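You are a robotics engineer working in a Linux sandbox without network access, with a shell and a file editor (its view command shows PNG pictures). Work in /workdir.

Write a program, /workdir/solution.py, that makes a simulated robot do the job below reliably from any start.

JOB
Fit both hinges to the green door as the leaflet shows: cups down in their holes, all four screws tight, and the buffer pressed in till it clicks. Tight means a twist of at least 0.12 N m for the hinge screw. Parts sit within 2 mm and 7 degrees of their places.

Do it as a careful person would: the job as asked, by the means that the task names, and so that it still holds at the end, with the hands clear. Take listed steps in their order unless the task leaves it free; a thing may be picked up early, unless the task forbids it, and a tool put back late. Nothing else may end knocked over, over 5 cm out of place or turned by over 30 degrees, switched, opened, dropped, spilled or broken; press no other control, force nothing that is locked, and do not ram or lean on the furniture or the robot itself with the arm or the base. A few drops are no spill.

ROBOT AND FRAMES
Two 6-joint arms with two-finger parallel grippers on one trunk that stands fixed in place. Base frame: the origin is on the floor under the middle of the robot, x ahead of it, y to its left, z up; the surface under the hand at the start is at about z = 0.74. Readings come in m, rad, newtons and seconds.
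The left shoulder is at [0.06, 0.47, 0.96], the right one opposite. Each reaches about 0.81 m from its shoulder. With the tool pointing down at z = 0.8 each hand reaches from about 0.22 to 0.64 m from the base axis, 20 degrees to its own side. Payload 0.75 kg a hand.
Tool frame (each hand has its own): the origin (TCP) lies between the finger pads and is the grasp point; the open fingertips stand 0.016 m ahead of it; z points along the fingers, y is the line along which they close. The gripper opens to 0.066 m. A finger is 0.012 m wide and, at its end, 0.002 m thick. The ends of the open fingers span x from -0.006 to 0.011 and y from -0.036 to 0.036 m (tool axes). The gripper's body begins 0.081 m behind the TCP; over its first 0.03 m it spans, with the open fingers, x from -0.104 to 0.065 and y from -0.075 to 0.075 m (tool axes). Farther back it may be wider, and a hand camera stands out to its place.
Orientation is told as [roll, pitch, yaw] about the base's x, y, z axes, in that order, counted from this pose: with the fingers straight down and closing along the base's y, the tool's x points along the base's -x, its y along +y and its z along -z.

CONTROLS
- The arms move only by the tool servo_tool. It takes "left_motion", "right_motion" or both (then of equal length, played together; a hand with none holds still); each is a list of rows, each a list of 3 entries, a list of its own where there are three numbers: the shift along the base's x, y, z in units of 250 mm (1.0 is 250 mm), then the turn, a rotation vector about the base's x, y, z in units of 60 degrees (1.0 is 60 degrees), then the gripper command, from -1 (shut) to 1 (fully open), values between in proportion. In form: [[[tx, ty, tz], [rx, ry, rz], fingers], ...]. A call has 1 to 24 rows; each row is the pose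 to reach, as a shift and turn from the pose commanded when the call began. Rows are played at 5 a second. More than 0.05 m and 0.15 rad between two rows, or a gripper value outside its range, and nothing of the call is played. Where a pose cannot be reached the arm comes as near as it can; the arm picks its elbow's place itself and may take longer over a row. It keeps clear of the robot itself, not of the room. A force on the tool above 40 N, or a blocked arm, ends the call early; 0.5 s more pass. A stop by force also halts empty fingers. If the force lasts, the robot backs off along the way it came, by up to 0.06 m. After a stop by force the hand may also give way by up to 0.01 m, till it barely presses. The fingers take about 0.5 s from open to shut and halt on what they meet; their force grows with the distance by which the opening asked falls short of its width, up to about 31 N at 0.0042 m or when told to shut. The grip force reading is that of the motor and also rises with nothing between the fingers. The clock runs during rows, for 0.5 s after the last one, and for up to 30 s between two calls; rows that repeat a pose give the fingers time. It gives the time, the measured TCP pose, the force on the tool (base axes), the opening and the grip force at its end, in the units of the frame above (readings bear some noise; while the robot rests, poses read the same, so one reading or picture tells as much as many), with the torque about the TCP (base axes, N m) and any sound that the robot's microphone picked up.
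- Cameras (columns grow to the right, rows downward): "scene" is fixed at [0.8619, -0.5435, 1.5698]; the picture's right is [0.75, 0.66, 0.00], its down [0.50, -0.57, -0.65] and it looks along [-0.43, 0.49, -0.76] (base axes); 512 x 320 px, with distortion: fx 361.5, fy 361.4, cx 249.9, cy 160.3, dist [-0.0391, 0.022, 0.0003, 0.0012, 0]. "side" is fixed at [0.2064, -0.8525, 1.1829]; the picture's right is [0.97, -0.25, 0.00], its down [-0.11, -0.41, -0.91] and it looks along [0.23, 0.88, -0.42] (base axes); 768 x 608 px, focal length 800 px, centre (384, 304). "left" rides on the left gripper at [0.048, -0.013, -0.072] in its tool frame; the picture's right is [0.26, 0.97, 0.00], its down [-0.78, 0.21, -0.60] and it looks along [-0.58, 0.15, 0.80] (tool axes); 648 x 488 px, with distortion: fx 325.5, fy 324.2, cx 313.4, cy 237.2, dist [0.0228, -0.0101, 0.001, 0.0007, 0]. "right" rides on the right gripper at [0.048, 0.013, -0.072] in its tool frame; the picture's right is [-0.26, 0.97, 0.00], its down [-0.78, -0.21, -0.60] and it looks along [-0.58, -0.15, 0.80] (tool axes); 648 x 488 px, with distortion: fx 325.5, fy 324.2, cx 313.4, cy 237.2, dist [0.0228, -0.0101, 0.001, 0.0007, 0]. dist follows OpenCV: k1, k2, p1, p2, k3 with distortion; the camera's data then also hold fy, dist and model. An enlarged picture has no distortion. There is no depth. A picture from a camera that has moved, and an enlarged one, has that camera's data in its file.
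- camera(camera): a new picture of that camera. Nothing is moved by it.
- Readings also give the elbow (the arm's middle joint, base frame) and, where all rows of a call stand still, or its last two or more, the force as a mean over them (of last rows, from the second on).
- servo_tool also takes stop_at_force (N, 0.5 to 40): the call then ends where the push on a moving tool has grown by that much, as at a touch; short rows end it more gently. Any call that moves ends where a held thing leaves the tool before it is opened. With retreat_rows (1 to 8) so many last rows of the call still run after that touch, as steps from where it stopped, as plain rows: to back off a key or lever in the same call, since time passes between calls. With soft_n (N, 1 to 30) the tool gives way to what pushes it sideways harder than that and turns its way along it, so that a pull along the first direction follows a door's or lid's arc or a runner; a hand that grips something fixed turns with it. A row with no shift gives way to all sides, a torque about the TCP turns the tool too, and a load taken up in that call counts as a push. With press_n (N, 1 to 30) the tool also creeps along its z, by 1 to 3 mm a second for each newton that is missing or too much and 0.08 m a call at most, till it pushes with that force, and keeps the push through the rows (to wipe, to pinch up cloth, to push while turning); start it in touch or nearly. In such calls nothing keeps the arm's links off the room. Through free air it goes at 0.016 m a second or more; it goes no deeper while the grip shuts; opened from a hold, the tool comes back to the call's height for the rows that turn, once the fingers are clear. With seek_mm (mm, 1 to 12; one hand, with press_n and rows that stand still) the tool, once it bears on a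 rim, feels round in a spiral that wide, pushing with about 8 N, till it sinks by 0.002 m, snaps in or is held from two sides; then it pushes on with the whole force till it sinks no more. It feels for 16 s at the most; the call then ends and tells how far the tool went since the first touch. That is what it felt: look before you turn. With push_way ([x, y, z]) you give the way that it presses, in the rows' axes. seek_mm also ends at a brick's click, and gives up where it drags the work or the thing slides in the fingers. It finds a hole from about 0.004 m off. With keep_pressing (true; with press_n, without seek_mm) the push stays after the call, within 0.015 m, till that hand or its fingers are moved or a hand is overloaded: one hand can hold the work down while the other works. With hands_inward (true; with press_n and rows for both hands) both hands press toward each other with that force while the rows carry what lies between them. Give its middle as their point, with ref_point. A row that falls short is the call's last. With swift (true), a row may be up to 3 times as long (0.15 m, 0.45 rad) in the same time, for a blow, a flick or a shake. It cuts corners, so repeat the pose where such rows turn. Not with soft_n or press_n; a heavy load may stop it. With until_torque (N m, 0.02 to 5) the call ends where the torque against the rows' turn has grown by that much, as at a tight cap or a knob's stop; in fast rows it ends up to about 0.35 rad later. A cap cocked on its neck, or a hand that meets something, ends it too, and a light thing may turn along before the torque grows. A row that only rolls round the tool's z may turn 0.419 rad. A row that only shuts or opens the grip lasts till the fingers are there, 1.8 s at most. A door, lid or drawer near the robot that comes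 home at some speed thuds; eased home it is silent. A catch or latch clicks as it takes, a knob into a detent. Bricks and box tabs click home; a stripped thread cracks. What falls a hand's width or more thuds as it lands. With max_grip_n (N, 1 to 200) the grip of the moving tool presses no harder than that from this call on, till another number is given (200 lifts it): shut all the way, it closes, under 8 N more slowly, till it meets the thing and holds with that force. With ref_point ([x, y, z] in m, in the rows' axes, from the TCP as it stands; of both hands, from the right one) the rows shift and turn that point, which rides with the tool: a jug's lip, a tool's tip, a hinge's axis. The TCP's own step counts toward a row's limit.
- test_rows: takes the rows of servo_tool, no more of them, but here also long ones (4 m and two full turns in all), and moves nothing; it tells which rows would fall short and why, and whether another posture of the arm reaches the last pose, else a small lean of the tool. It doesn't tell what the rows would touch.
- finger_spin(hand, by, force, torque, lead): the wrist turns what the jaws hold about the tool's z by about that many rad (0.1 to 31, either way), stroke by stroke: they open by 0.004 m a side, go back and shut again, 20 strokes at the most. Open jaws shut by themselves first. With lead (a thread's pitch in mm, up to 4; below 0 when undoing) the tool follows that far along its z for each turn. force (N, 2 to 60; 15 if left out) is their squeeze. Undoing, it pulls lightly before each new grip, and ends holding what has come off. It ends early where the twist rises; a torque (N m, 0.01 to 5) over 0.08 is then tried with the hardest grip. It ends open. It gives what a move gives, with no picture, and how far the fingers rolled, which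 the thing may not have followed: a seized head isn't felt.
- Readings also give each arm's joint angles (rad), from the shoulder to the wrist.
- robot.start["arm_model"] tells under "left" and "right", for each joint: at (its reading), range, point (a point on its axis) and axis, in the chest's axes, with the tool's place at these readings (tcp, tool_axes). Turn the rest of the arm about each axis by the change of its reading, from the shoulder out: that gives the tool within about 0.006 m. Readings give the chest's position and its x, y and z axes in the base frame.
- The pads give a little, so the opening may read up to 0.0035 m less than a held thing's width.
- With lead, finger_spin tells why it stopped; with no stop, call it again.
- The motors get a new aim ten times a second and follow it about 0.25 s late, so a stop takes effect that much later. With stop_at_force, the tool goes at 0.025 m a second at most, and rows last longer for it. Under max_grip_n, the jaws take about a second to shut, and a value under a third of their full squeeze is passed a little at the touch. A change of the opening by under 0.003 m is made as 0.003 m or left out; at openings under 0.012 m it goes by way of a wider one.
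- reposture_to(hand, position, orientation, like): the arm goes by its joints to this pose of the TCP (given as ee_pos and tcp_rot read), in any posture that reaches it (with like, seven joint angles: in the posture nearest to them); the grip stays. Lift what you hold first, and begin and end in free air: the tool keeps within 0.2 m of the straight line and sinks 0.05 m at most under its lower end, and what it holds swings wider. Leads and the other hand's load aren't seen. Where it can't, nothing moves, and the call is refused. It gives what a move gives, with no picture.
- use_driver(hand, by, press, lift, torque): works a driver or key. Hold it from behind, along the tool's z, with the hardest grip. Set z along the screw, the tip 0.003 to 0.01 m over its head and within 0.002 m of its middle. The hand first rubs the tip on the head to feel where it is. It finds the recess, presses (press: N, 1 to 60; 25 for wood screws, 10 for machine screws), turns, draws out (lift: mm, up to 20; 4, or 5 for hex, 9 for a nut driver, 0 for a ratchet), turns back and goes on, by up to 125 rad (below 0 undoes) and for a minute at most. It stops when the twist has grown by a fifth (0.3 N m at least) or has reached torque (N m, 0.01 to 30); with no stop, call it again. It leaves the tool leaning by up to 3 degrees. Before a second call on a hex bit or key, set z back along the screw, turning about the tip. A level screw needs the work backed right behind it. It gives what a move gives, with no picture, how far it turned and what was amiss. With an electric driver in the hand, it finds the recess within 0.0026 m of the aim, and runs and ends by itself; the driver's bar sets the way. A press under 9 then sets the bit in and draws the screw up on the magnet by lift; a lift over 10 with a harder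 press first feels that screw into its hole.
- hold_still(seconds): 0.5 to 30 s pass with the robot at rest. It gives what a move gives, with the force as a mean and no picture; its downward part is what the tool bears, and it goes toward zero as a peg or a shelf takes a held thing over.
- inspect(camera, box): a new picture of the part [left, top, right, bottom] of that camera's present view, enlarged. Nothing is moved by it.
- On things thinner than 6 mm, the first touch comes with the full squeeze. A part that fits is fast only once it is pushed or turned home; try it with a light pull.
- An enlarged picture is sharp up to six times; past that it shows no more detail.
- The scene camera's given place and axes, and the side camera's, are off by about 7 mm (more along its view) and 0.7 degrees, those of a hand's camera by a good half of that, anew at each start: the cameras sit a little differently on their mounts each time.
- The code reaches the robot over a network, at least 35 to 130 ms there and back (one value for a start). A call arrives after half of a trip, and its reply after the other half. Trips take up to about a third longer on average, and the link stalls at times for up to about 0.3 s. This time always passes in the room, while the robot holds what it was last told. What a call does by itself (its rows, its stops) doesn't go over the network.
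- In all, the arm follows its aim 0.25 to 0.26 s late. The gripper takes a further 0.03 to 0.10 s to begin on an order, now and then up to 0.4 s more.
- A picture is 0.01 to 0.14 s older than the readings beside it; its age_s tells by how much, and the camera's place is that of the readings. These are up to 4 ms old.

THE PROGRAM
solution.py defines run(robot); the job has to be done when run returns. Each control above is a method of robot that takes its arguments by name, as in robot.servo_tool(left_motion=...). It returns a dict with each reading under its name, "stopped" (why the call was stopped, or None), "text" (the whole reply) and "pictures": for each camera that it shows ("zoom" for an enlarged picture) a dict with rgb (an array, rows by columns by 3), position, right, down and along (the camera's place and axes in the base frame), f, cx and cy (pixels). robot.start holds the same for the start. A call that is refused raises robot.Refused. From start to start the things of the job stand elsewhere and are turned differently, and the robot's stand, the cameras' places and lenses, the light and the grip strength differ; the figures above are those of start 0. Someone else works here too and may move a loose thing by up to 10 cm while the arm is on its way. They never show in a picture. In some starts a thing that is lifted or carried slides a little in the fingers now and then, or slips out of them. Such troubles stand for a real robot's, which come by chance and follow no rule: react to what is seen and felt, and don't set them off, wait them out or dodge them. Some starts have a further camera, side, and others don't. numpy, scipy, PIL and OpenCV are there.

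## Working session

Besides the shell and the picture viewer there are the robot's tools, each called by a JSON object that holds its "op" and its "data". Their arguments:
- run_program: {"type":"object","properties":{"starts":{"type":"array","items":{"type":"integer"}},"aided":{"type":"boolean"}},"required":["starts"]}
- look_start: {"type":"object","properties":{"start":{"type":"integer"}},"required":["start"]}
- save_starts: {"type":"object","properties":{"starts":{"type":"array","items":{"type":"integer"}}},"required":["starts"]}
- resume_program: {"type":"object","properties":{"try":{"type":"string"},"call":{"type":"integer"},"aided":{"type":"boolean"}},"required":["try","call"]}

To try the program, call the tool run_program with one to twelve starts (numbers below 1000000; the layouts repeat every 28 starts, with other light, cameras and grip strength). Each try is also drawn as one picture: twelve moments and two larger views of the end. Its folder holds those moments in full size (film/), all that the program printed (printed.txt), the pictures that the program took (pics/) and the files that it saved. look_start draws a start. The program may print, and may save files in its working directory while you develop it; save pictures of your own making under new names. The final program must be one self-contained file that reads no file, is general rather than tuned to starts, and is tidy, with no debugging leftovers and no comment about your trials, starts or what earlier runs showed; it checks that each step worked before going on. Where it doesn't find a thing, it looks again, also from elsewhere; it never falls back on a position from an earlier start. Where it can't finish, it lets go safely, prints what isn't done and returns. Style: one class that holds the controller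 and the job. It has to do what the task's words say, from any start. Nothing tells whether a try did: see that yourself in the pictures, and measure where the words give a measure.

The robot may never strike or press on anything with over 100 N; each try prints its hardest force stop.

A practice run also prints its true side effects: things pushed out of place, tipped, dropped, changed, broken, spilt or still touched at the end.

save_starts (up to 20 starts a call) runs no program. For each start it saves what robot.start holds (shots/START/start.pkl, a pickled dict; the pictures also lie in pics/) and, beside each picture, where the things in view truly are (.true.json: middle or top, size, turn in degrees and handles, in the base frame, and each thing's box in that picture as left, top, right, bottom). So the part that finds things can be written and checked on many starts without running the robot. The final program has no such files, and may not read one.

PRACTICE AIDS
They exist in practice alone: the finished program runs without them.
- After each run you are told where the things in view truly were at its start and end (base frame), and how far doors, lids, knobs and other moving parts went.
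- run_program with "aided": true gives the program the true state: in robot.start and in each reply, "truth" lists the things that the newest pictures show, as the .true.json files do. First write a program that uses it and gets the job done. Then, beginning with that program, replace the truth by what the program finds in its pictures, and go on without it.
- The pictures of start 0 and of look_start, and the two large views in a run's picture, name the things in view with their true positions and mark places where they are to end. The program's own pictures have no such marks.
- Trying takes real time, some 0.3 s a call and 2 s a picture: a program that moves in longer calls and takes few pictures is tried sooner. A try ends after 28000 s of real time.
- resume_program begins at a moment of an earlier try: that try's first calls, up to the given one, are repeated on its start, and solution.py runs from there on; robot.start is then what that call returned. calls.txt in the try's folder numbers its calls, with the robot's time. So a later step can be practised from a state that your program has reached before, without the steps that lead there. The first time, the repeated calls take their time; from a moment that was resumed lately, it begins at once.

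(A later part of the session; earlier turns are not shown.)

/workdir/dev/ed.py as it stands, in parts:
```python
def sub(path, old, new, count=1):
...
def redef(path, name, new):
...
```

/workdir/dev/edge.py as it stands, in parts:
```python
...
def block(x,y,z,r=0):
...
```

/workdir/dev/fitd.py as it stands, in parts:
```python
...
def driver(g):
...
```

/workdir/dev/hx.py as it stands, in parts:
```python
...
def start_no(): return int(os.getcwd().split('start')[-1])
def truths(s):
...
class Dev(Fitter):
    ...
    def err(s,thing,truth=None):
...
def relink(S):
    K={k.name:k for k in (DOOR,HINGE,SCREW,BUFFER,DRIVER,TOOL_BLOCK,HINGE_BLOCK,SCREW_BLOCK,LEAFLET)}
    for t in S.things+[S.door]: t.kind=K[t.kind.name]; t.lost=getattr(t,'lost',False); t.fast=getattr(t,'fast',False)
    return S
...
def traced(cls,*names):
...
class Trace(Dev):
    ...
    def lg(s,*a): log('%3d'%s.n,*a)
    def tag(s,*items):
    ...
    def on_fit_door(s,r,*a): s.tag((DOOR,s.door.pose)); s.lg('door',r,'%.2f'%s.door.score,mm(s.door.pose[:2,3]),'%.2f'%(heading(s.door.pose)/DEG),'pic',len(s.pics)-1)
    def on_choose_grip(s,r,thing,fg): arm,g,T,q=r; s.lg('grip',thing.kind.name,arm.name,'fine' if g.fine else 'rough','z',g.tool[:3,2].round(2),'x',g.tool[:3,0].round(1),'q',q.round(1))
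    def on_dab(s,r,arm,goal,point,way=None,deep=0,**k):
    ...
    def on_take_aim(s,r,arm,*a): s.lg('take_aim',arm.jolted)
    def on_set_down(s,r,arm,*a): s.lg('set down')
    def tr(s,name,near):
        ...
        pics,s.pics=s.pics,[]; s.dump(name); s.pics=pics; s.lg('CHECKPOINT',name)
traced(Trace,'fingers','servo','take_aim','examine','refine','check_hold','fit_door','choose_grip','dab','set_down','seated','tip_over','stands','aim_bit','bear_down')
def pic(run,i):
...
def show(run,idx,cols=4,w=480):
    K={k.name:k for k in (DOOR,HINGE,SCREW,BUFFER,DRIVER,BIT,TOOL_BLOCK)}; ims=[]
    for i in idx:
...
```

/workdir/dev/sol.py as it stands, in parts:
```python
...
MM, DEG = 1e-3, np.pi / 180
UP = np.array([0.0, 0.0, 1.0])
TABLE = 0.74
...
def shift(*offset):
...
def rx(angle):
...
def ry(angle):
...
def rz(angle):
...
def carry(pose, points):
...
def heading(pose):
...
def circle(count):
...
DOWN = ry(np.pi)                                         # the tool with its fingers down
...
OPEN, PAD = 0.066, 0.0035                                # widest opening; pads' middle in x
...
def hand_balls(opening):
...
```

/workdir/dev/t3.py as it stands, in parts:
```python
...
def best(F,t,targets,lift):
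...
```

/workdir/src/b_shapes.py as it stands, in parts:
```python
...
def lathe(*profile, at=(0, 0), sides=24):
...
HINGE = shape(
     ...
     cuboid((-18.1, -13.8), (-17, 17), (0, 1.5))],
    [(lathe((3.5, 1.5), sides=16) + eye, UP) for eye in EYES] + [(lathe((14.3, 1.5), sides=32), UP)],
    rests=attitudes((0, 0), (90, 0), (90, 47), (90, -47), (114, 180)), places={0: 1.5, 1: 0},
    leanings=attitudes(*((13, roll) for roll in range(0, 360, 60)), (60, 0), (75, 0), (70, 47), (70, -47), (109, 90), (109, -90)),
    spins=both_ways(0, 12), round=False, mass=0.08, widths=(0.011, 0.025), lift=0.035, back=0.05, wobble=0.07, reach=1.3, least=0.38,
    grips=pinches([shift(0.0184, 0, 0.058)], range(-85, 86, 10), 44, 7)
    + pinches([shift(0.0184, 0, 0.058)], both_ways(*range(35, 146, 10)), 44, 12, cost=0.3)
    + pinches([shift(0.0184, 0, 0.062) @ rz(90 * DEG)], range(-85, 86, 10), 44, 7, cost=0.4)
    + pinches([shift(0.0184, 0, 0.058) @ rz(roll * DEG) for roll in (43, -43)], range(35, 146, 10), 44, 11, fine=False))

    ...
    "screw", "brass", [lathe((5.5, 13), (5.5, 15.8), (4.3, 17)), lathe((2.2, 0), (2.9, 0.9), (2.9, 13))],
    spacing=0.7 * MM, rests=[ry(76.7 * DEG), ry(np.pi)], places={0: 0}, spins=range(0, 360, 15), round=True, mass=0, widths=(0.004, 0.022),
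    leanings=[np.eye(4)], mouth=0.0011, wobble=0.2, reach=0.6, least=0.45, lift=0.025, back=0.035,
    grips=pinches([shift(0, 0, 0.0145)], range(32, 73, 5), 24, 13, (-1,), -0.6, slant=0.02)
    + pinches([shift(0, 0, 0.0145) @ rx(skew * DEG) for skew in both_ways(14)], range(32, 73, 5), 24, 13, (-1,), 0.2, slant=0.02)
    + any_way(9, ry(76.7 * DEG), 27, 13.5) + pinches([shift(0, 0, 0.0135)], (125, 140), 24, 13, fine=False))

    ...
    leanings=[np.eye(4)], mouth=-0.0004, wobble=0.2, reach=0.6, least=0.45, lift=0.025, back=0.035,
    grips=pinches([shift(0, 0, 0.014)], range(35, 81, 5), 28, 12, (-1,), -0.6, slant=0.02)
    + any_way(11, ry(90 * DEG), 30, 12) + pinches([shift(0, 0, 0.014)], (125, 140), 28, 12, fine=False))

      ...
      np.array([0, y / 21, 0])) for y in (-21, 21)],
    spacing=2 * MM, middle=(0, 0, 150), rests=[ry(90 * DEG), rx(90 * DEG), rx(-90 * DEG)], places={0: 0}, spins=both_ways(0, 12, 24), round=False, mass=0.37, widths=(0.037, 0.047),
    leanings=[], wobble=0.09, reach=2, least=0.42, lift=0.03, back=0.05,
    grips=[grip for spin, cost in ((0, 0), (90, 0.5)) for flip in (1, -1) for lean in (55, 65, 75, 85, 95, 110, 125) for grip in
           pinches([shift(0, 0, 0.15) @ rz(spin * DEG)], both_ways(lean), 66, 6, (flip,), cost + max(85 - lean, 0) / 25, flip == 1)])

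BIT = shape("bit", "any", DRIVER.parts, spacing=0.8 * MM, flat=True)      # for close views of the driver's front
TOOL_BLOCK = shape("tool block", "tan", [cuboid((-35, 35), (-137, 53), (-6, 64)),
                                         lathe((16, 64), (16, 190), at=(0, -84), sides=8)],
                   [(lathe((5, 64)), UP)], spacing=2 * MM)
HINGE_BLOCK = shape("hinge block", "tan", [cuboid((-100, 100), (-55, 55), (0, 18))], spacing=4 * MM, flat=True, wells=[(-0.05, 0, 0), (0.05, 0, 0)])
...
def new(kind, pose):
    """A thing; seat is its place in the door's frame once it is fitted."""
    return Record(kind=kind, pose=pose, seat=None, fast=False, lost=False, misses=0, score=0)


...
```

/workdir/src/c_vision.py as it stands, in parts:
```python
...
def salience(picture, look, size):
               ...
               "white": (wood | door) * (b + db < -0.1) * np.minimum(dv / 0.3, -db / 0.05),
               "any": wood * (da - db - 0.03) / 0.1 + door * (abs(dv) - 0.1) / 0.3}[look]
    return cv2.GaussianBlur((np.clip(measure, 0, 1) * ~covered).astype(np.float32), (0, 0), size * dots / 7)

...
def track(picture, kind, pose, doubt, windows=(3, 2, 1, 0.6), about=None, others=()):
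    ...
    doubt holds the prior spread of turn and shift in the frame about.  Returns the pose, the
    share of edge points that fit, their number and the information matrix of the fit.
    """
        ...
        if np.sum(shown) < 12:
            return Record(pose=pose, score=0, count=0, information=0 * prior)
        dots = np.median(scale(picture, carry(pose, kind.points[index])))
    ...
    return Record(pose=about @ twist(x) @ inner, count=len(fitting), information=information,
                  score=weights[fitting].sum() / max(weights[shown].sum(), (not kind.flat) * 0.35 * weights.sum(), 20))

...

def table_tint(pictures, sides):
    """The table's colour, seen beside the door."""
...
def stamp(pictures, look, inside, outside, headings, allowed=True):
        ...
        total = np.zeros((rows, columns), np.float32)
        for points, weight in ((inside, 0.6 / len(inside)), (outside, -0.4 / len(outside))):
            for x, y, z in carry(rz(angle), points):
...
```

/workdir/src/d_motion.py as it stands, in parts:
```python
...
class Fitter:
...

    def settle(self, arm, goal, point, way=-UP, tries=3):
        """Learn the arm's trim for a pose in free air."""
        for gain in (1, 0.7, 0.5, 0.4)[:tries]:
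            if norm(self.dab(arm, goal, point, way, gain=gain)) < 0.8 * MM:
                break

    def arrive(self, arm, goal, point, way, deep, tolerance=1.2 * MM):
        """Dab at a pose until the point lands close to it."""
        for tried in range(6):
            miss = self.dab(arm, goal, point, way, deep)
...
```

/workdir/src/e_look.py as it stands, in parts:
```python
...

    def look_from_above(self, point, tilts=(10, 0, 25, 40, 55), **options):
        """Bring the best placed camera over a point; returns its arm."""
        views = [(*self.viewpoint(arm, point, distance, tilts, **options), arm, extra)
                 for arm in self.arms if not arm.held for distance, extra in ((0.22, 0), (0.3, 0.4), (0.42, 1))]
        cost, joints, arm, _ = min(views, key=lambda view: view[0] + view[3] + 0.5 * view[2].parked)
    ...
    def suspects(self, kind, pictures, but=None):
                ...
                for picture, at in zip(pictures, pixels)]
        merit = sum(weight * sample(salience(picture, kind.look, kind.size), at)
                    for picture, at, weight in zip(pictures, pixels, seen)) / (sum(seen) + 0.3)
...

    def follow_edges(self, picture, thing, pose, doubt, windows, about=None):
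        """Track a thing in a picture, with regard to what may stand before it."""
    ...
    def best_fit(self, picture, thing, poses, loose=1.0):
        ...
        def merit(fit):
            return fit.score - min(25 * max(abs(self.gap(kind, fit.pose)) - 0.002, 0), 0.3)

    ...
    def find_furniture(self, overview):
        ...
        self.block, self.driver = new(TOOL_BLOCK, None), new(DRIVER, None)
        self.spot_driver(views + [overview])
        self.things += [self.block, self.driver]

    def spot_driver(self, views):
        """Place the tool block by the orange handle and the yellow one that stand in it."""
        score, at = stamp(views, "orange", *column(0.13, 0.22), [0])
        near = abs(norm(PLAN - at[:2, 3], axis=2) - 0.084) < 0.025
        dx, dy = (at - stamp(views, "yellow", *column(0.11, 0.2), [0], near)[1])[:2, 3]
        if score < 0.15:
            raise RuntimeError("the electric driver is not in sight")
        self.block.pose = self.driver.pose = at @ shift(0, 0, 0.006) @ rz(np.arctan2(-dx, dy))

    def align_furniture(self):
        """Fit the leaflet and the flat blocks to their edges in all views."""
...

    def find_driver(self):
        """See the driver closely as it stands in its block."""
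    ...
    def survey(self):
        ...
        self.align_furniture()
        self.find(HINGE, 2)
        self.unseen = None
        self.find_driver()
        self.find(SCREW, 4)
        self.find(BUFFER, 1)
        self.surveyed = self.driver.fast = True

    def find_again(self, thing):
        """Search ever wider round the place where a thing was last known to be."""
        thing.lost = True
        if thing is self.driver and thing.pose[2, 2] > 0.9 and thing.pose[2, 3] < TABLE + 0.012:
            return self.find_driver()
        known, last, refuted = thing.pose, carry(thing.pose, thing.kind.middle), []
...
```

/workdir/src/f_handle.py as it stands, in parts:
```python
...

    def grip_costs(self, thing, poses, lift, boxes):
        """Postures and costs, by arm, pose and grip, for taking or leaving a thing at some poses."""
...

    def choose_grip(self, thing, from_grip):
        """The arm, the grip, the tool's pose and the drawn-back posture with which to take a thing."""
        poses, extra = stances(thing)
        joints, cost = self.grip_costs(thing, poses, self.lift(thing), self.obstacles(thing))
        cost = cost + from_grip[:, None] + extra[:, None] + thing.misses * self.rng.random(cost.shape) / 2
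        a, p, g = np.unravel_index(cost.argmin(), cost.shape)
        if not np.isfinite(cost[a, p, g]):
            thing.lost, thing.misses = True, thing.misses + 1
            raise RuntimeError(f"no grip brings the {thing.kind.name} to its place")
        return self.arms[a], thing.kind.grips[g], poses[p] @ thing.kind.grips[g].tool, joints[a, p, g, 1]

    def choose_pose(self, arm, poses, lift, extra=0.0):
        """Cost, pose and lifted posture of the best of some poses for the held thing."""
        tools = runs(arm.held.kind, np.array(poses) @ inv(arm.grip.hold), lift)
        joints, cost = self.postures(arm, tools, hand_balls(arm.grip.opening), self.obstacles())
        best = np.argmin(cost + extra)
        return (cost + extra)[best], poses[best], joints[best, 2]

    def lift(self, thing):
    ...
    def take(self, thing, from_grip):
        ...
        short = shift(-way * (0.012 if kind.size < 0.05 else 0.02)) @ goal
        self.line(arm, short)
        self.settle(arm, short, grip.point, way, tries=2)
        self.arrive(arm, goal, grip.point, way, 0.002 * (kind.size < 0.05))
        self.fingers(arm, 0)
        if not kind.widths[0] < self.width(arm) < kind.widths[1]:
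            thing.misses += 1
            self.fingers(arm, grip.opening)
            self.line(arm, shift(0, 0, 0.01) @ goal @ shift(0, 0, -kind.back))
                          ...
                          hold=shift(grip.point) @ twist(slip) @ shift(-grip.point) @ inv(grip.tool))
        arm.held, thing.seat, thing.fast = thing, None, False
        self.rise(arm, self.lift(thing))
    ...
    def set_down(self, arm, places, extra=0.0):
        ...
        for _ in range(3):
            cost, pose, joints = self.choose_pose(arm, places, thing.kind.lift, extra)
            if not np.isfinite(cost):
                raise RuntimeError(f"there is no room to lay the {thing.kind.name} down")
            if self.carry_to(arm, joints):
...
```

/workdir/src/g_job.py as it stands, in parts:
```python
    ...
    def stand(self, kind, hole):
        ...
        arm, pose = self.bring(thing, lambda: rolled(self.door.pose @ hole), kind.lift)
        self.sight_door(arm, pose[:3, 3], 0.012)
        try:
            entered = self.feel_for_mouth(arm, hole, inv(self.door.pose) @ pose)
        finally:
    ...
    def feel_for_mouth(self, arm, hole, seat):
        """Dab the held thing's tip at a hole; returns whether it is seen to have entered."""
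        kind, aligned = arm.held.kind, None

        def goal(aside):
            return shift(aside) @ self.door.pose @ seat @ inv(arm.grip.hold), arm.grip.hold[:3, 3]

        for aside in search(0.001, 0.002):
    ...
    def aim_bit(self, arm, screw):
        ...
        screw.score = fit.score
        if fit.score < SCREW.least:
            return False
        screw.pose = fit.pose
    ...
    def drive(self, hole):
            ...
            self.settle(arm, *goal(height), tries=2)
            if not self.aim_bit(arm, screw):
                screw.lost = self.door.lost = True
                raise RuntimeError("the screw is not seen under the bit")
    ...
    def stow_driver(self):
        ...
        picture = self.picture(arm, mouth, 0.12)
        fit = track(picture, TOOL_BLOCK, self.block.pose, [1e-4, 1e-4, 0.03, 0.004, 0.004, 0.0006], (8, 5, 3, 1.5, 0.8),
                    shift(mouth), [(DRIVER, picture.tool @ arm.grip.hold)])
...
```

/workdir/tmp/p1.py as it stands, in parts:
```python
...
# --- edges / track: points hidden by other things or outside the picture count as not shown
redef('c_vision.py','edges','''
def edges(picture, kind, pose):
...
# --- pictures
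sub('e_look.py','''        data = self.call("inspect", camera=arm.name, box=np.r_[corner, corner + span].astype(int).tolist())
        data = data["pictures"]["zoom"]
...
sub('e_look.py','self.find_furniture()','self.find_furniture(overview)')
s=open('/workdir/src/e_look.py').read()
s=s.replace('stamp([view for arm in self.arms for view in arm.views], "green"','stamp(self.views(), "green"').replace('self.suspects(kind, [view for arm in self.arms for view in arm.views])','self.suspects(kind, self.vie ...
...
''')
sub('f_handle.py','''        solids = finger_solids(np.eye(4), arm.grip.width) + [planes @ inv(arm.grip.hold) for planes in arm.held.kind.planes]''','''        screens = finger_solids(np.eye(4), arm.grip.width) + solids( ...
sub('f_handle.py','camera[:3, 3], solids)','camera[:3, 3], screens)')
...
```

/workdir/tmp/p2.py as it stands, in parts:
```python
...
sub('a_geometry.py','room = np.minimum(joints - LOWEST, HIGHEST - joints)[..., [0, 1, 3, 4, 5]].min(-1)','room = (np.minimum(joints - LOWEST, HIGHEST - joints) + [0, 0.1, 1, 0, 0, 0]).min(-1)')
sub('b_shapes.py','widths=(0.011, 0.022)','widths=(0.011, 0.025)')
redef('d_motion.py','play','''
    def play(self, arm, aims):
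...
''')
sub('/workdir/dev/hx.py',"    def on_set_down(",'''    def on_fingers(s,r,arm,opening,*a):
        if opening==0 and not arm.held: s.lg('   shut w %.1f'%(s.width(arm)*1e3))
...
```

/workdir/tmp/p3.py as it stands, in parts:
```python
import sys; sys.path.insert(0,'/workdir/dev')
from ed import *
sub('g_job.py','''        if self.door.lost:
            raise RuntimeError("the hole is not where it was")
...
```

View /workdir/tmp/a.png

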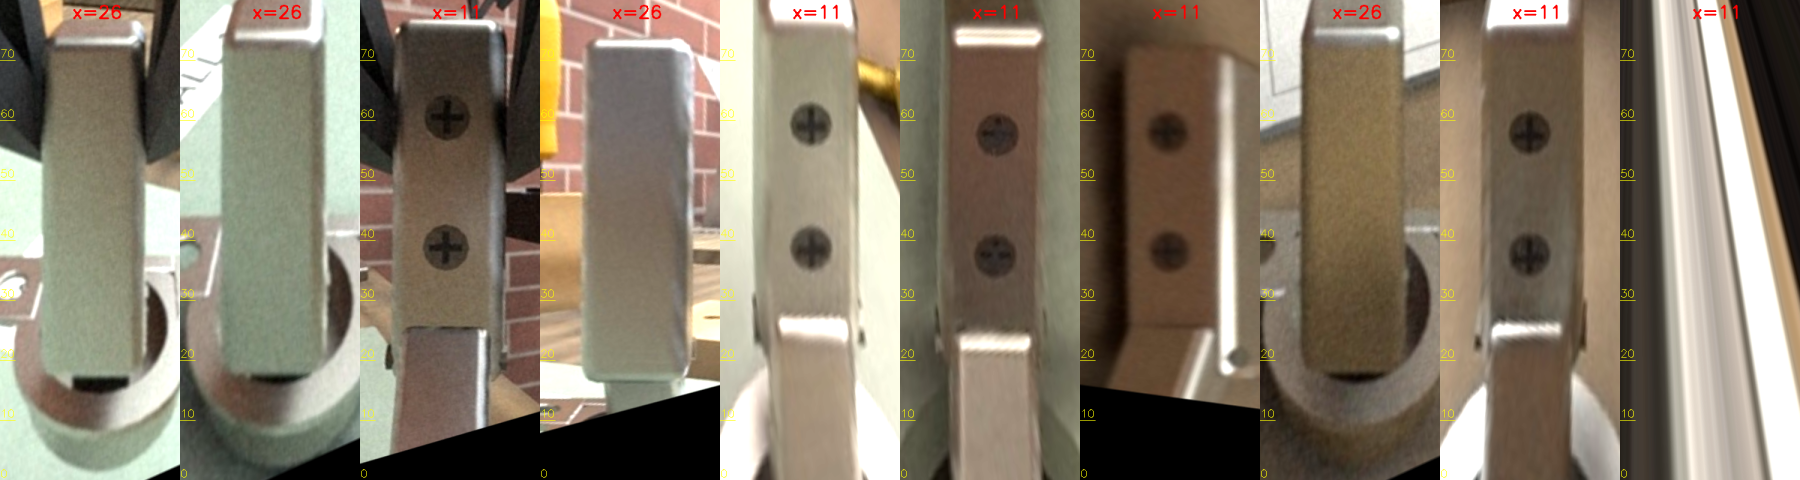

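```bash
cd /workdir; cat > tmp/p4.py <<'EOF'
import sys; sys.path.insert(0,'/workdir/dev')
from ed import *
# (a) score / share
sub('c_vision.py','return Record(pose=pose, score=0, count=0, information=0 * prior)','return Record(pose=pose, score=0, share=0, count=0, information=0 * prior)')
sub('c_vision.py','''                  score=weights[fitting].sum() / max(weights[shown].sum(), (not kind.flat) * 0.35 * weights.sum(), 20))''',
'''                  score=weights[fitting].sum() / max(weights[shown].sum(), 20), share=shown.mean())''')
sub('c_vision.py','''    share of edge points that fit, their number and the information matrix of the fit.''','''    share of the edges that is in sight, the share of those that fit (score), their number and
    the information matrix of the fit.''')
redef('e_look.py','follow_edges','''
    def follow_edges(self, picture, thing, pose, doubt, windows):
        """Track a thing in a picture, with regard to what may stand before it."""
        others = [(other.kind, other.pose) for other in [self.door, *self.things] if other is not thing
                  and other.kind.size > 0.05 and not other.lost and norm(other.pose[:2, 3] - pose[:2, 3]) < 0.3]
        fit = track(picture, thing.kind, pose, doubt, windows, others=others)
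        if thing.kind is DRIVER:
            fit.score *= is_orange(picture, fit.pose)
        return fit
''')
sub('e_look.py','''            return fit.score - min(25''','''            return fit.score * min(fit.share / (0.35 if loose > 1 else 0.1), 1) - min(25''')
sub('c_vision.py','''def table_tint(''','''def is_orange(picture, pose):
    """One if the driver's handle at this pose would cover mostly orange pixels, else less."""
    pixels = project(picture, carry(pose, HANDLE))
    seen = sample(unhindered(picture), pixels)
    return min(2 * seen @ sample(coloured(picture, "orange"), pixels) / max(seen.sum(), 6), 1)


def table_tint(''')
redef('c_vision.py','column','')
sub('b_shapes.py','''BIT = shape(''','''HANDLE = lathe(*((17, z) for z in range(114, 220, 20)), sides=8)          # points within the driver's handle
BIT = shape(''')
sub('c_vision.py','''weight in ((inside, 0.6 / len(inside)), (outside, -0.4 / len(outside))):''','''weight in ((inside, 0.6 / len(inside)), (outside, -0.4 / max(len(outside), 1))):''')
redef('e_look.py','spot_driver','''
    def spot_driver(self, views):
        """Place the tool block by the orange handle and the yellow one that stand in it."""
        score, at = stamp(views, "orange", HANDLE + 0.006 * UP, HANDLE[:0], [0])
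        near = abs(norm(PLAN - at[:2, 3], axis=2) - 0.084) < 0.02
        dx, dy = (at - stamp(views, "yellow", HANDLE * [0.5, 0.5, 0.8] + 0.015 * UP, HANDLE[:0], [0], near)[1])[:2, 3]
        if score < 0.1:
            raise RuntimeError("the electric driver is not in sight")
        self.block.pose = self.driver.pose = at @ shift(0, 0, 0.006) @ rz(np.arctan2(-dx, dy))
''')
redef('e_look.py','find_driver','''
    def find_driver(self, views):
        """See the driver closely as it stands in its block, beginning with some wide views."""
        for attempt in range(5):
            if views:
                self.spot_driver(views)
            middle = carry(self.driver.pose, DRIVER.middle)
            arm = self.look_from_above(middle, (45, 55, 35), chance=attempt, but=self.driver, nearest=0.3)
            picture = self.picture(arm, middle - 0.03 * UP, 0.3)
            poses = sweep(picture, DRIVER, rolled(self.driver.pose, range(-32, 33, 8)), 0.025, 6)
            fits = [track(picture, DRIVER, pose, [0.02, 0.02, 0.15, 0.01, 0.01, 0.002], (5, 3, 2, 1),
                          others=[(TOOL_BLOCK, pose)]) for pose in poses]
            fit = max(fits, key=lambda fit: fit.score * is_orange(picture, fit.pose))
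            self.driver.score = fit.score
            if fit.score * is_orange(picture, fit.pose) > DRIVER.least and fit.share > 0.4:
                self.driver.pose, self.driver.lost = fit.pose, False
                return self.find_block(picture, shift(fit.pose[:2, 3], TABLE + 0.006) @ rz(heading(fit.pose)))
            views = views + [self.picture(arm), self.overview()]
        raise RuntimeError("the electric driver is not seen well enough")

    def find_block(self, picture, pose):
        """Turn the tool block about the driver to where its edges fit best."""
        fits = [track(picture, BLOCK_ALONE, guess, [1e-4, 1e-4, 0.1, 0.002, 0.002, 0.001], (6, 4, 2, 1), pose, [(DRIVER, pose)])
                for guess in rolled(pose, range(-30, 31, 6))]
        fit = max(fits, key=lambda fit: fit.score)
        self.block.pose, self.block.score = fit.pose if fit.score > 0.3 else pose, fit.score
''')
sub('b_shapes.py','''TOOL_BLOCK = shape("tool block", "tan", [cuboid((-35, 35), (-137, 53), (-6, 64)),
                                         lathe((16, 64), (16, 190), at=(0, -84), sides=8)],
                   [(lathe((5, 64)), UP)], spacing=2 * MM)''','''BLOCK_ALONE = shape("block", "any", [cuboid((-35, 35), (-137, 53), (-6, 64))], [(lathe((5, 64)), UP)], spacing=2 * MM)
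TOOL_BLOCK = shape("tool block", "tan", BLOCK_ALONE.parts + [lathe((16, 64), (16, 190), at=(0, -84), sides=8)], spacing=1)''')
sub('g_job.py','fit = track(picture, TOOL_BLOCK, self.block.pose','fit = track(picture, BLOCK_ALONE, self.block.pose')
sub('e_look.py','def look_from_above(self, point, tilts=(10, 0, 25, 40, 55), **options):','def look_from_above(self, point, tilts=(10, 0, 25, 40, 55), nearest=0.22, **options):')
sub('e_look.py','((0.22, 0), (0.3, 0.4), (0.42, 1))]','((nearest, 0), (nearest + 0.08, 0.4), (0.42, 1))]')
s=open('/workdir/src/e_look.py').read().replace('nearest=0.','closest=0.').replace('((nearest, 0), (nearest +','((closest, 0), (closest +')
open('/workdir/src/e_look.py','w').write(s)
sub('e_look.py','''        self.find(HINGE, 2)
        self.unseen = None
        self.find_driver()
''','''        self.find_driver(self.views() + [overview])
        self.find(HINGE, 2)
        self.unseen = None
''')
sub('e_look.py','''        self.surveyed = self.driver.fast = True
''','''        self.surveyed = self.driver.fast = True
        for arm in self.arms:
            arm.views = []
''')
sub('e_look.py','return self.find_driver()','return self.find_driver([])')
sub('c_vision.py','''               "any": wood''','''               "orange": coloured(picture, "orange"),
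               "any": wood''')
sub('e_look.py','salience(picture, kind.look, kind.size)','salience(picture, "orange" if kind is DRIVER else kind.look, kind.size)')
# (b) marks, (g) grips
redef('b_shapes.py','pinches','''
def pinches(frames, leans, width, opening, depth, flips=(1, -1), cost=0.0, fine=True, slant=0.0):
    """Grips across each frame's y, the fingers leaning from its -z toward its x.

    With flip 1 the camera rides on the side of the frame's z, with -1 on the other.  Only
    fine grips serve to put a thing in its final place.
    """
    point = np.array([PAD, 0, depth * MM])
    return [Record(tool=frame @ ry(-lean * DEG) @ DOWN @ rz(np.pi * (flip * (lean or 1) > 0)) @ shift(-point),
                   point=point, span=width * MM, opening=opening * MM, cost=cost + slant * abs(lean), fine=fine)
            for frame in frames for lean in leans for flip in flips]
''')
redef('b_shapes.py','any_way','''
def any_way(middle, rest, width, opening, depth):
    """Rough grips from all sides on a small thing that lies on its side; slanted ones cost more."""
    return [grip for angle in circle(16) for grip in
            pinches([shift(0, 0, middle * MM) @ inv(rest) @ rz(angle)], (0, 20, 40, 55), width, opening, depth,
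                    cost=0.8 + 1.2 * np.sin(2 * angle) ** 2 + 0.5 * np.sin(angle) ** 2, fine=False)]
''')
sub('b_shapes.py','''+ [(lathe((14.3, 1.5), sides=32), UP)],''','''+ [(lathe((14.3, 1.5), sides=32), UP)]
    + [(carry(shift(0.011, 0, z) @ ry(90 * DEG), lathe((3.4, 0), sides=16)), np.array([-1.0, 0, 0])) for z in (0.0378, 0.058)],''')
s=open('/workdir/src/b_shapes.py').read()
for a,b in ((', 44, 7',', 17, 44, 7'),(', 44, 12',', 17, 44, 12'),(', 24, 13',', 10, 24, 13'),('DEG), 27, 13.5','DEG), 12.5, 27, 13.5'),(', 28, 12',', 14, 28, 12'),('DEG), 30, 12','DEG), 15, 30, 12'),('both_ways(lean), 66','both_ways(lean), 42, 66'),
   (' widths=(0.011, 0.025),',''),(' widths=(0.004, 0.022),',''),(' widths=(0.037, 0.047),',''),
   ('range(35, 146, 10), 44, 11, fine=False))','''range(35, 146, 10), 19, 44, 11, fine=False)
    + pinches([shift(0, 0, -0.005) @ rx(90 * DEG) @ ry(90 * DEG)], range(-120, 121, 20), 13, 32, 23, cost=1.2, fine=False)
    + pinches([shift(0, 0, -0.007) @ rz(roll * DEG) for roll in (0, 43, -43)], both_ways(115, 135, 155), 34, 52, 10, cost=1.5, fine=False)
    + pinches([shift(0.0184, 0, 0.036) @ rz(roll * DEG) for roll in (0, 43, -43)], (55, 75, 95, 115), 19, 36, 11, cost=0.7, fine=False))''')):
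    assert a in s,a; s=s.replace(a,b)
s=s.replace('fast=False, lost=False, misses=0, score=0','fast=False, lost=False, misses=0, failed=[], score=0')
open('/workdir/src/b_shapes.py','w').write(s)
# (e),(h) picking
redef('f_handle.py','grip_costs','''
    def grip_costs(self, thing, poses, lift, boxes, least=0.003):
        """Postures and costs, by arm, pose and grip, for taking or leaving a thing at some poses."""
        kind = thing.kind
        tools = runs(kind, poses[:, None] @ np.array([grip.tool for grip in kind.grips]), lift)
        joints, cost = np.zeros((2, *tools.shape[:3], 6)), np.zeros((2, *tools.shape[:2]))
        for opening in {grip.opening for grip in kind.grips}:
            group = np.array([grip.opening == opening for grip in kind.grips])
            for a, arm in enumerate(self.arms):
                joints[a][:, group], cost[a][:, group] = self.postures(
                    arm, tools[:, group], hand_balls(opening), boxes, (least, 0.014))
        return joints, cost
''')
redef('f_handle.py','choose_grip','''
    def choose_grip(self, thing, from_grip):
        """The arm, the grip, the tool's pose and the drawn-back posture with which to take a thing.

        Grips like those that have failed cost more.  Where there is no other way, the fingers may graze something.
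        """
        poses, extra = stances(thing)
        tools = poses[:, None] @ np.array([grip.tool for grip in thing.kind.grips])
        extra = extra[:, None] + sum(1.5 * np.exp(-2.5 * ((tools - tool)[..., :3, :3] ** 2).sum((2, 3))) for tool in thing.failed)
        for least in (0.003, 0.0, -0.003)[:1 + thing.misses]:
            joints, cost = self.grip_costs(thing, poses, self.lift(thing), self.obstacles(thing), least)
            cost = cost + from_grip[:, None] + extra
            a, p, g = np.unravel_index(cost.argmin(), cost.shape)
            if np.isfinite(cost[a, p, g]):
                return self.arms[a], thing.kind.grips[g], tools[p, g], joints[a, p, g, 1]
        thing.lost, thing.misses = True, thing.misses + 1
        raise RuntimeError(f"no grip brings the {thing.kind.name} to its place")
''')
sub('f_handle.py','''        self.line(arm, short)
        self.settle(arm, short, grip.point, way, tries=2)
        self.arrive(arm, goal, grip.point, way, 0.002 * (kind.size < 0.05))
        self.fingers(arm, 0)
        if not kind.widths[0] < self.width(arm) < kind.widths[1]:
            thing.misses += 1
''','''        self.line(arm, short)
        thing.failed.append(goal)
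        if self.settle(arm, short, grip.point, way, 2) and self.arrive(arm, goal, grip.point, way, 0.002 * (kind.size < 0.05)):
            self.fingers(arm, 0)
        if arm.opening or abs(self.width(arm) - grip.span) > 0.35 * grip.span + 0.0015:
            thing.misses += 1
''')
sub('f_handle.py','arm.held, thing.seat, thing.fast = thing, None, False','arm.held, thing.seat, thing.fast, thing.failed = thing, None, False, []')
redef('d_motion.py','settle','''
    def settle(self, arm, goal, point, way=-UP, tries=3):
        """Learn the arm's trim for a pose in free air; returns whether the arm gets there."""
        for gain in (1, 0.7, 0.5, 0.4)[:tries]:
            miss = norm(self.dab(arm, goal, point, way, gain=gain))
            if miss < 0.8 * MM:
                break
        return miss < 5 * MM
''')
redef('d_motion.py','arrive','''
    def arrive(self, arm, goal, point, way, deep):
        """Dab at a pose until the point lands close to it; returns False if something is in the way."""
        blocked = 0
        for tried in range(6):
            miss = self.dab(arm, goal, point, way, deep)
            blocked = (blocked + 1) * (miss @ way < -4.5 * MM)
            if blocked > 1 or not blocked and norm(miss - (deep > 0) * way * (miss @ way)) < (1.2 + tried / 4) * MM:
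                break
        return not blocked
''')
sub('f_handle.py','''            cost, pose, joints = self.choose_pose(arm, places, thing.kind.lift, extra)
            if not np.isfinite(cost):
                raise''','''            for drop in (0, 0.006, 0.014):
                cost, pose, joints = self.choose_pose(arm, shift(0, 0, drop) @ places, thing.kind.lift, extra)
                if np.isfinite(cost):
                    break
            else:
                raise''')
# (d) stand
sub('g_job.py','''        self.sight_door(arm, pose[:3, 3], 0.012)
        try:
            entered = self.feel_for_mouth(arm, hole, inv(self.door.pose) @ pose)''','''        seat = inv(self.door.pose) @ pose
        self.sight_door(arm, pose[:3, 3], 0.012)
        try:
            entered = self.feel_for_mouth(arm, hole, seat)''')
sub('g_job.py','''        kind, aligned = arm.held.kind, None
''','''        kind, aligned = arm.held.kind, None
        if kind is SCREW:
            hinge = self.part_in(min(CUPS, key=lambda cup: norm(cup - hole)))
            seat = shift(0.6 * min((carry(hinge.seat, eye) - hole[:3, 3] for eye in EYES), key=norm)) @ seat
''')
sub('g_job.py','''            if not self.aim_bit(arm, screw):
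''','''            if not self.aim_bit(arm, screw) and height > 0.01:
''')
sub('g_job.py','''        if fit.score < SCREW.least:
            return False''','''        if fit.score < 0.4:
            return False''')
sub('/workdir/dev/hx.py',"    def on_set_down(",'''    def on_find_driver(s,r,*a):
        s.tag((DRIVER,s.driver.pose),(BLOCK_ALONE,s.block.pose)); s.lg('driver %.2f block %.2f'%(s.driver.score,s.block.score),s.err(s.driver),'block turn %.1f'%((heading(s.block.pose)-heading(s.driver.pose))/DEG),'pic',len(s.pics)-1)
    def on_spot_driver(s,r,*a): s.lg('spot',s.err(s.driver,truths(start_no())))
    def on_survey(s,r): s.lg('survey',[s.err(t,truths(start_no())) for t in s.things+[s.door] if t.kind.flat or t.kind is HINGE])
    def on_set_down(''')
sub('/workdir/dev/hx.py',"traced(Trace,","traced(Trace,'find_driver','spot_driver','survey',")
sub('/workdir/dev/hx.py',"DRIVER,BIT,TOOL_BLOCK)","DRIVER,BIT,TOOL_BLOCK,BLOCK_ALONE)")
sub('/workdir/dev/hx.py',"t.lost=getattr","t.failed=[]; t.lost=getattr")
EOF
python3 tmp/p4.py && ./build.sh && cat > tmp/q.py <<'EOF'
import sys; sys.path.insert(0,'dev')
from hx import *
for K in (HINGE,SCREW,BUFFER,DRIVER):
    bad=[]
    for i,g in enumerate(K.grips):
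        b=hand_balls(g.opening); P=carry(g.tool,b[:,:3])
        d=min(((P@pl[:,:3].T+pl[:,3]).max(1)-b[:,3]).min() for pl in K.planes)
        if d<.002: bad.append((i,round(d*1e3,1),g.tool[:3,2].round(1).tolist(),g.tool[:3,1].round(1).tolist()))
    print(K.name,len(K.grips),len(bad)); [print('  ',b) for b in bad[:60]]
EOF
python3 tmp/q.py; cd dev; python3 t4.py
```

```text
hinge 254 78
   (68, np.float64(-1.3), [0.9, 0.0, 0.4], [-0.0, -1.0, 0.0])
   (69, np.float64(1.2), [0.9, 0.0, 0.4], [0.0, 1.0, 0.0])
   (72, np.float64(-8.5), [0.8, 0.0, 0.6], [-0.0, -1.0, 0.0])
   (73, np.float64(-7.2), [0.8, 0.0, 0.6], [0.0, 1.0, 0.0])
   (76, np.float64(-8.7), [0.7, 0.0, 0.7], [-0.0, -1.0, 0.0])
   (77, np.float64(-8.5), [0.7, 0.0, 0.7], [0.0, 1.0, 0.0])
   (80, np.float64(-8.3), [0.6, 0.0, 0.8], [-0.0, -1.0, 0.0])
   (81, np.float64(-8.7), [0.6, 0.0, 0.8], [0.0, 1.0, 0.0])
   (138, np.float64(-1.7), [0.6, 0.6, 0.6], [0.7, -0.7, 0.0])
   (139, np.float64(0.2), [0.6, 0.6, 0.6], [-0.7, 0.7, 0.0])
   (140, np.float64(-6.5), [0.5, 0.5, 0.7], [0.7, -0.7, 0.0])
   (141, np.float64(-4.7), [0.5, 0.5, 0.7], [-0.7, 0.7, 0.0])
   (142, np.float64(-12.6), [0.4, 0.4, 0.8], [0.7, -0.7, 0.0])
   (143, np.float64(-9.7), [0.4, 0.4, 0.8], [-0.7, 0.7, 0.0])
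   (162, np.float64(-1.7), [0.6, -0.6, 0.6], [-0.7, -0.7, 0.0])
   (163, np.float64(0.2), [0.6, -0.6, 0.6], [0.7, 0.7, 0.0])
   (164, np.float64(-6.5), [0.5, -0.5, 0.7], [-0.7, -0.7, 0.0])
   (165, np.float64(-4.7), [0.5, -0.5, 0.7], [0.7, 0.7, 0.0])
   (166, np.float64(-12.6), [0.4, -0.4, 0.8], [-0.7, -0.7, 0.0])
   (167, np.float64(-9.7), [0.4, -0.4, 0.8], [0.7, 0.7, 0.0])
   (172, np.float64(0.6), [-0.2, -1.0, 0.0], [0.0, 0.0, 1.0])
   (173, np.float64(0.6), [-0.2, -1.0, 0.0], [-0.0, -0.0, -1.0])
   (174, np.float64(-1.4), [-0.5, -0.9, 0.0], [0.0, 0.0, 1.0])
   (175, np.float64(-1.4), [-0.5, -0.9, 0.0], [-0.0, 0.0, -1.0])
   (176, np.float64(-2.4), [-0.8, -0.6, 0.0], [0.0, 0.0, 1.0])
   (177, np.float64(-2.4), [-0.8, -0.6, 0.0], [-0.0, 0.0, -1.0])
   (178, np.float64(-2.5), [-0.9, -0.3, 0.0], [0.0, 0.0, 1.0])
   (179, np.float64(-2.5), [-0.9, -0.3, 0.0], [-0.0, 0.0, -1.0])
   (180, np.float64(-2.6), [-1.0, 0.0, -0.0], [0.0, 0.0, -1.0])
   (181, np.float64(-2.6), [-1.0, 0.0, -0.0], [0.0, 0.0, 1.0])
   (182, np.float64(-2.5), [-0.9, 0.3, -0.0], [0.0, 0.0, -1.0])
   (183, np.float64(-2.5), [-0.9, 0.3, -0.0], [0.0, 0.0, 1.0])
   (184, np.float64(-2.4), [-0.8, 0.6, -0.0], [0.0, 0.0, -1.0])
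   (185, np.float64(-2.4), [-0.8, 0.6, -0.0], [0.0, 0.0, 1.0])
   (186, np.float64(-1.4), [-0.5, 0.9, -0.0], [0.0, 0.0, -1.0])
   (187, np.float64(-1.4), [-0.5, 0.9, -0.0], [0.0, 0.0, 1.0])
   (188, np.float64(0.6), [-0.2, 1.0, -0.0], [0.0, -0.0, -1.0])
   (189, np.float64(0.6), [-0.2, 1.0, -0.0], [0.0, 0.0, 1.0])
   (194, np.float64(0.8), [0.9, 0.0, 0.4], [-0.0, -1.0, 0.0])
   (195, np.float64(-0.0), [0.9, 0.0, 0.4], [0.0, 1.0, 0.0])
   (196, np.float64(0.6), [-0.9, 0.0, 0.4], [0.0, 1.0, 0.0])
   (197, np.float64(0.6), [-0.9, 0.0, 0.4], [-0.0, -1.0, -0.0])
   (198, np.float64(1.0), [0.7, 0.0, 0.7], [-0.0, -1.0, 0.0])
   (199, np.float64(1.0), [0.7, 0.0, 0.7], [0.0, 1.0, 0.0])
   (200, np.float64(0.2), [-0.7, 0.0, 0.7], [0.0, 1.0, 0.0])
   (201, np.float64(0.2), [-0.7, 0.0, 0.7], [-0.0, -1.0, -0.0])
   (202, np.float64(0.4), [0.4, 0.0, 0.9], [-0.0, -1.0, 0.0])
   (203, np.float64(0.4), [0.4, 0.0, 0.9], [0.0, 1.0, 0.0])
   (206, np.float64(0.6), [0.7, 0.6, 0.4], [0.7, -0.7, 0.0])
   (207, np.float64(0.6), [0.7, 0.6, 0.4], [-0.7, 0.7, 0.0])
   (208, np.float64(0.8), [-0.7, -0.6, 0.4], [-0.7, 0.7, 0.0])
   (209, np.float64(-0.0), [-0.7, -0.6, 0.4], [0.7, -0.7, -0.0])
   (210, np.float64(0.1), [0.5, 0.5, 0.7], [0.7, -0.7, 0.0])
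   (211, np.float64(0.1), [0.5, 0.5, 0.7], [-0.7, 0.7, 0.0])
   (212, np.float64(0.4), [-0.5, -0.5, 0.7], [-0.7, 0.7, 0.0])
   (213, np.float64(0.4), [-0.5, -0.5, 0.7], [0.7, -0.7, -0.0])
   (214, np.float64(1.6), [0.3, 0.3, 0.9], [0.7, -0.7, 0.0])
   (215, np.float64(1.6), [0.3, 0.3, 0.9], [-0.7, 0.7, 0.0])
   (216, np.float64(0.4), [-0.3, -0.3, 0.9], [-0.7, 0.7, 0.0])
   (217, np.float64(0.4), [-0.3, -0.3, 0.9], [0.7, -0.7, -0.0])
screw 159 0
buffer 142 0
driver 56 0
16 buffer 0 [ 532. -244.  748.] tip az -61 ik 0.2 table 0.4 -0 screw block
16 buffer 1 [ 532. -244.  748.] tip az 119 ik 0.2 table 0.4 2 screw block
20 buffer 1 [ 526. -412.  748.] tip az -6 ik 0.2 table 0.4 0 screw block
21 screw 0 [ 549. -234.  744.] tip az -175 ik 0.2 table 0.8 19 tool block
```

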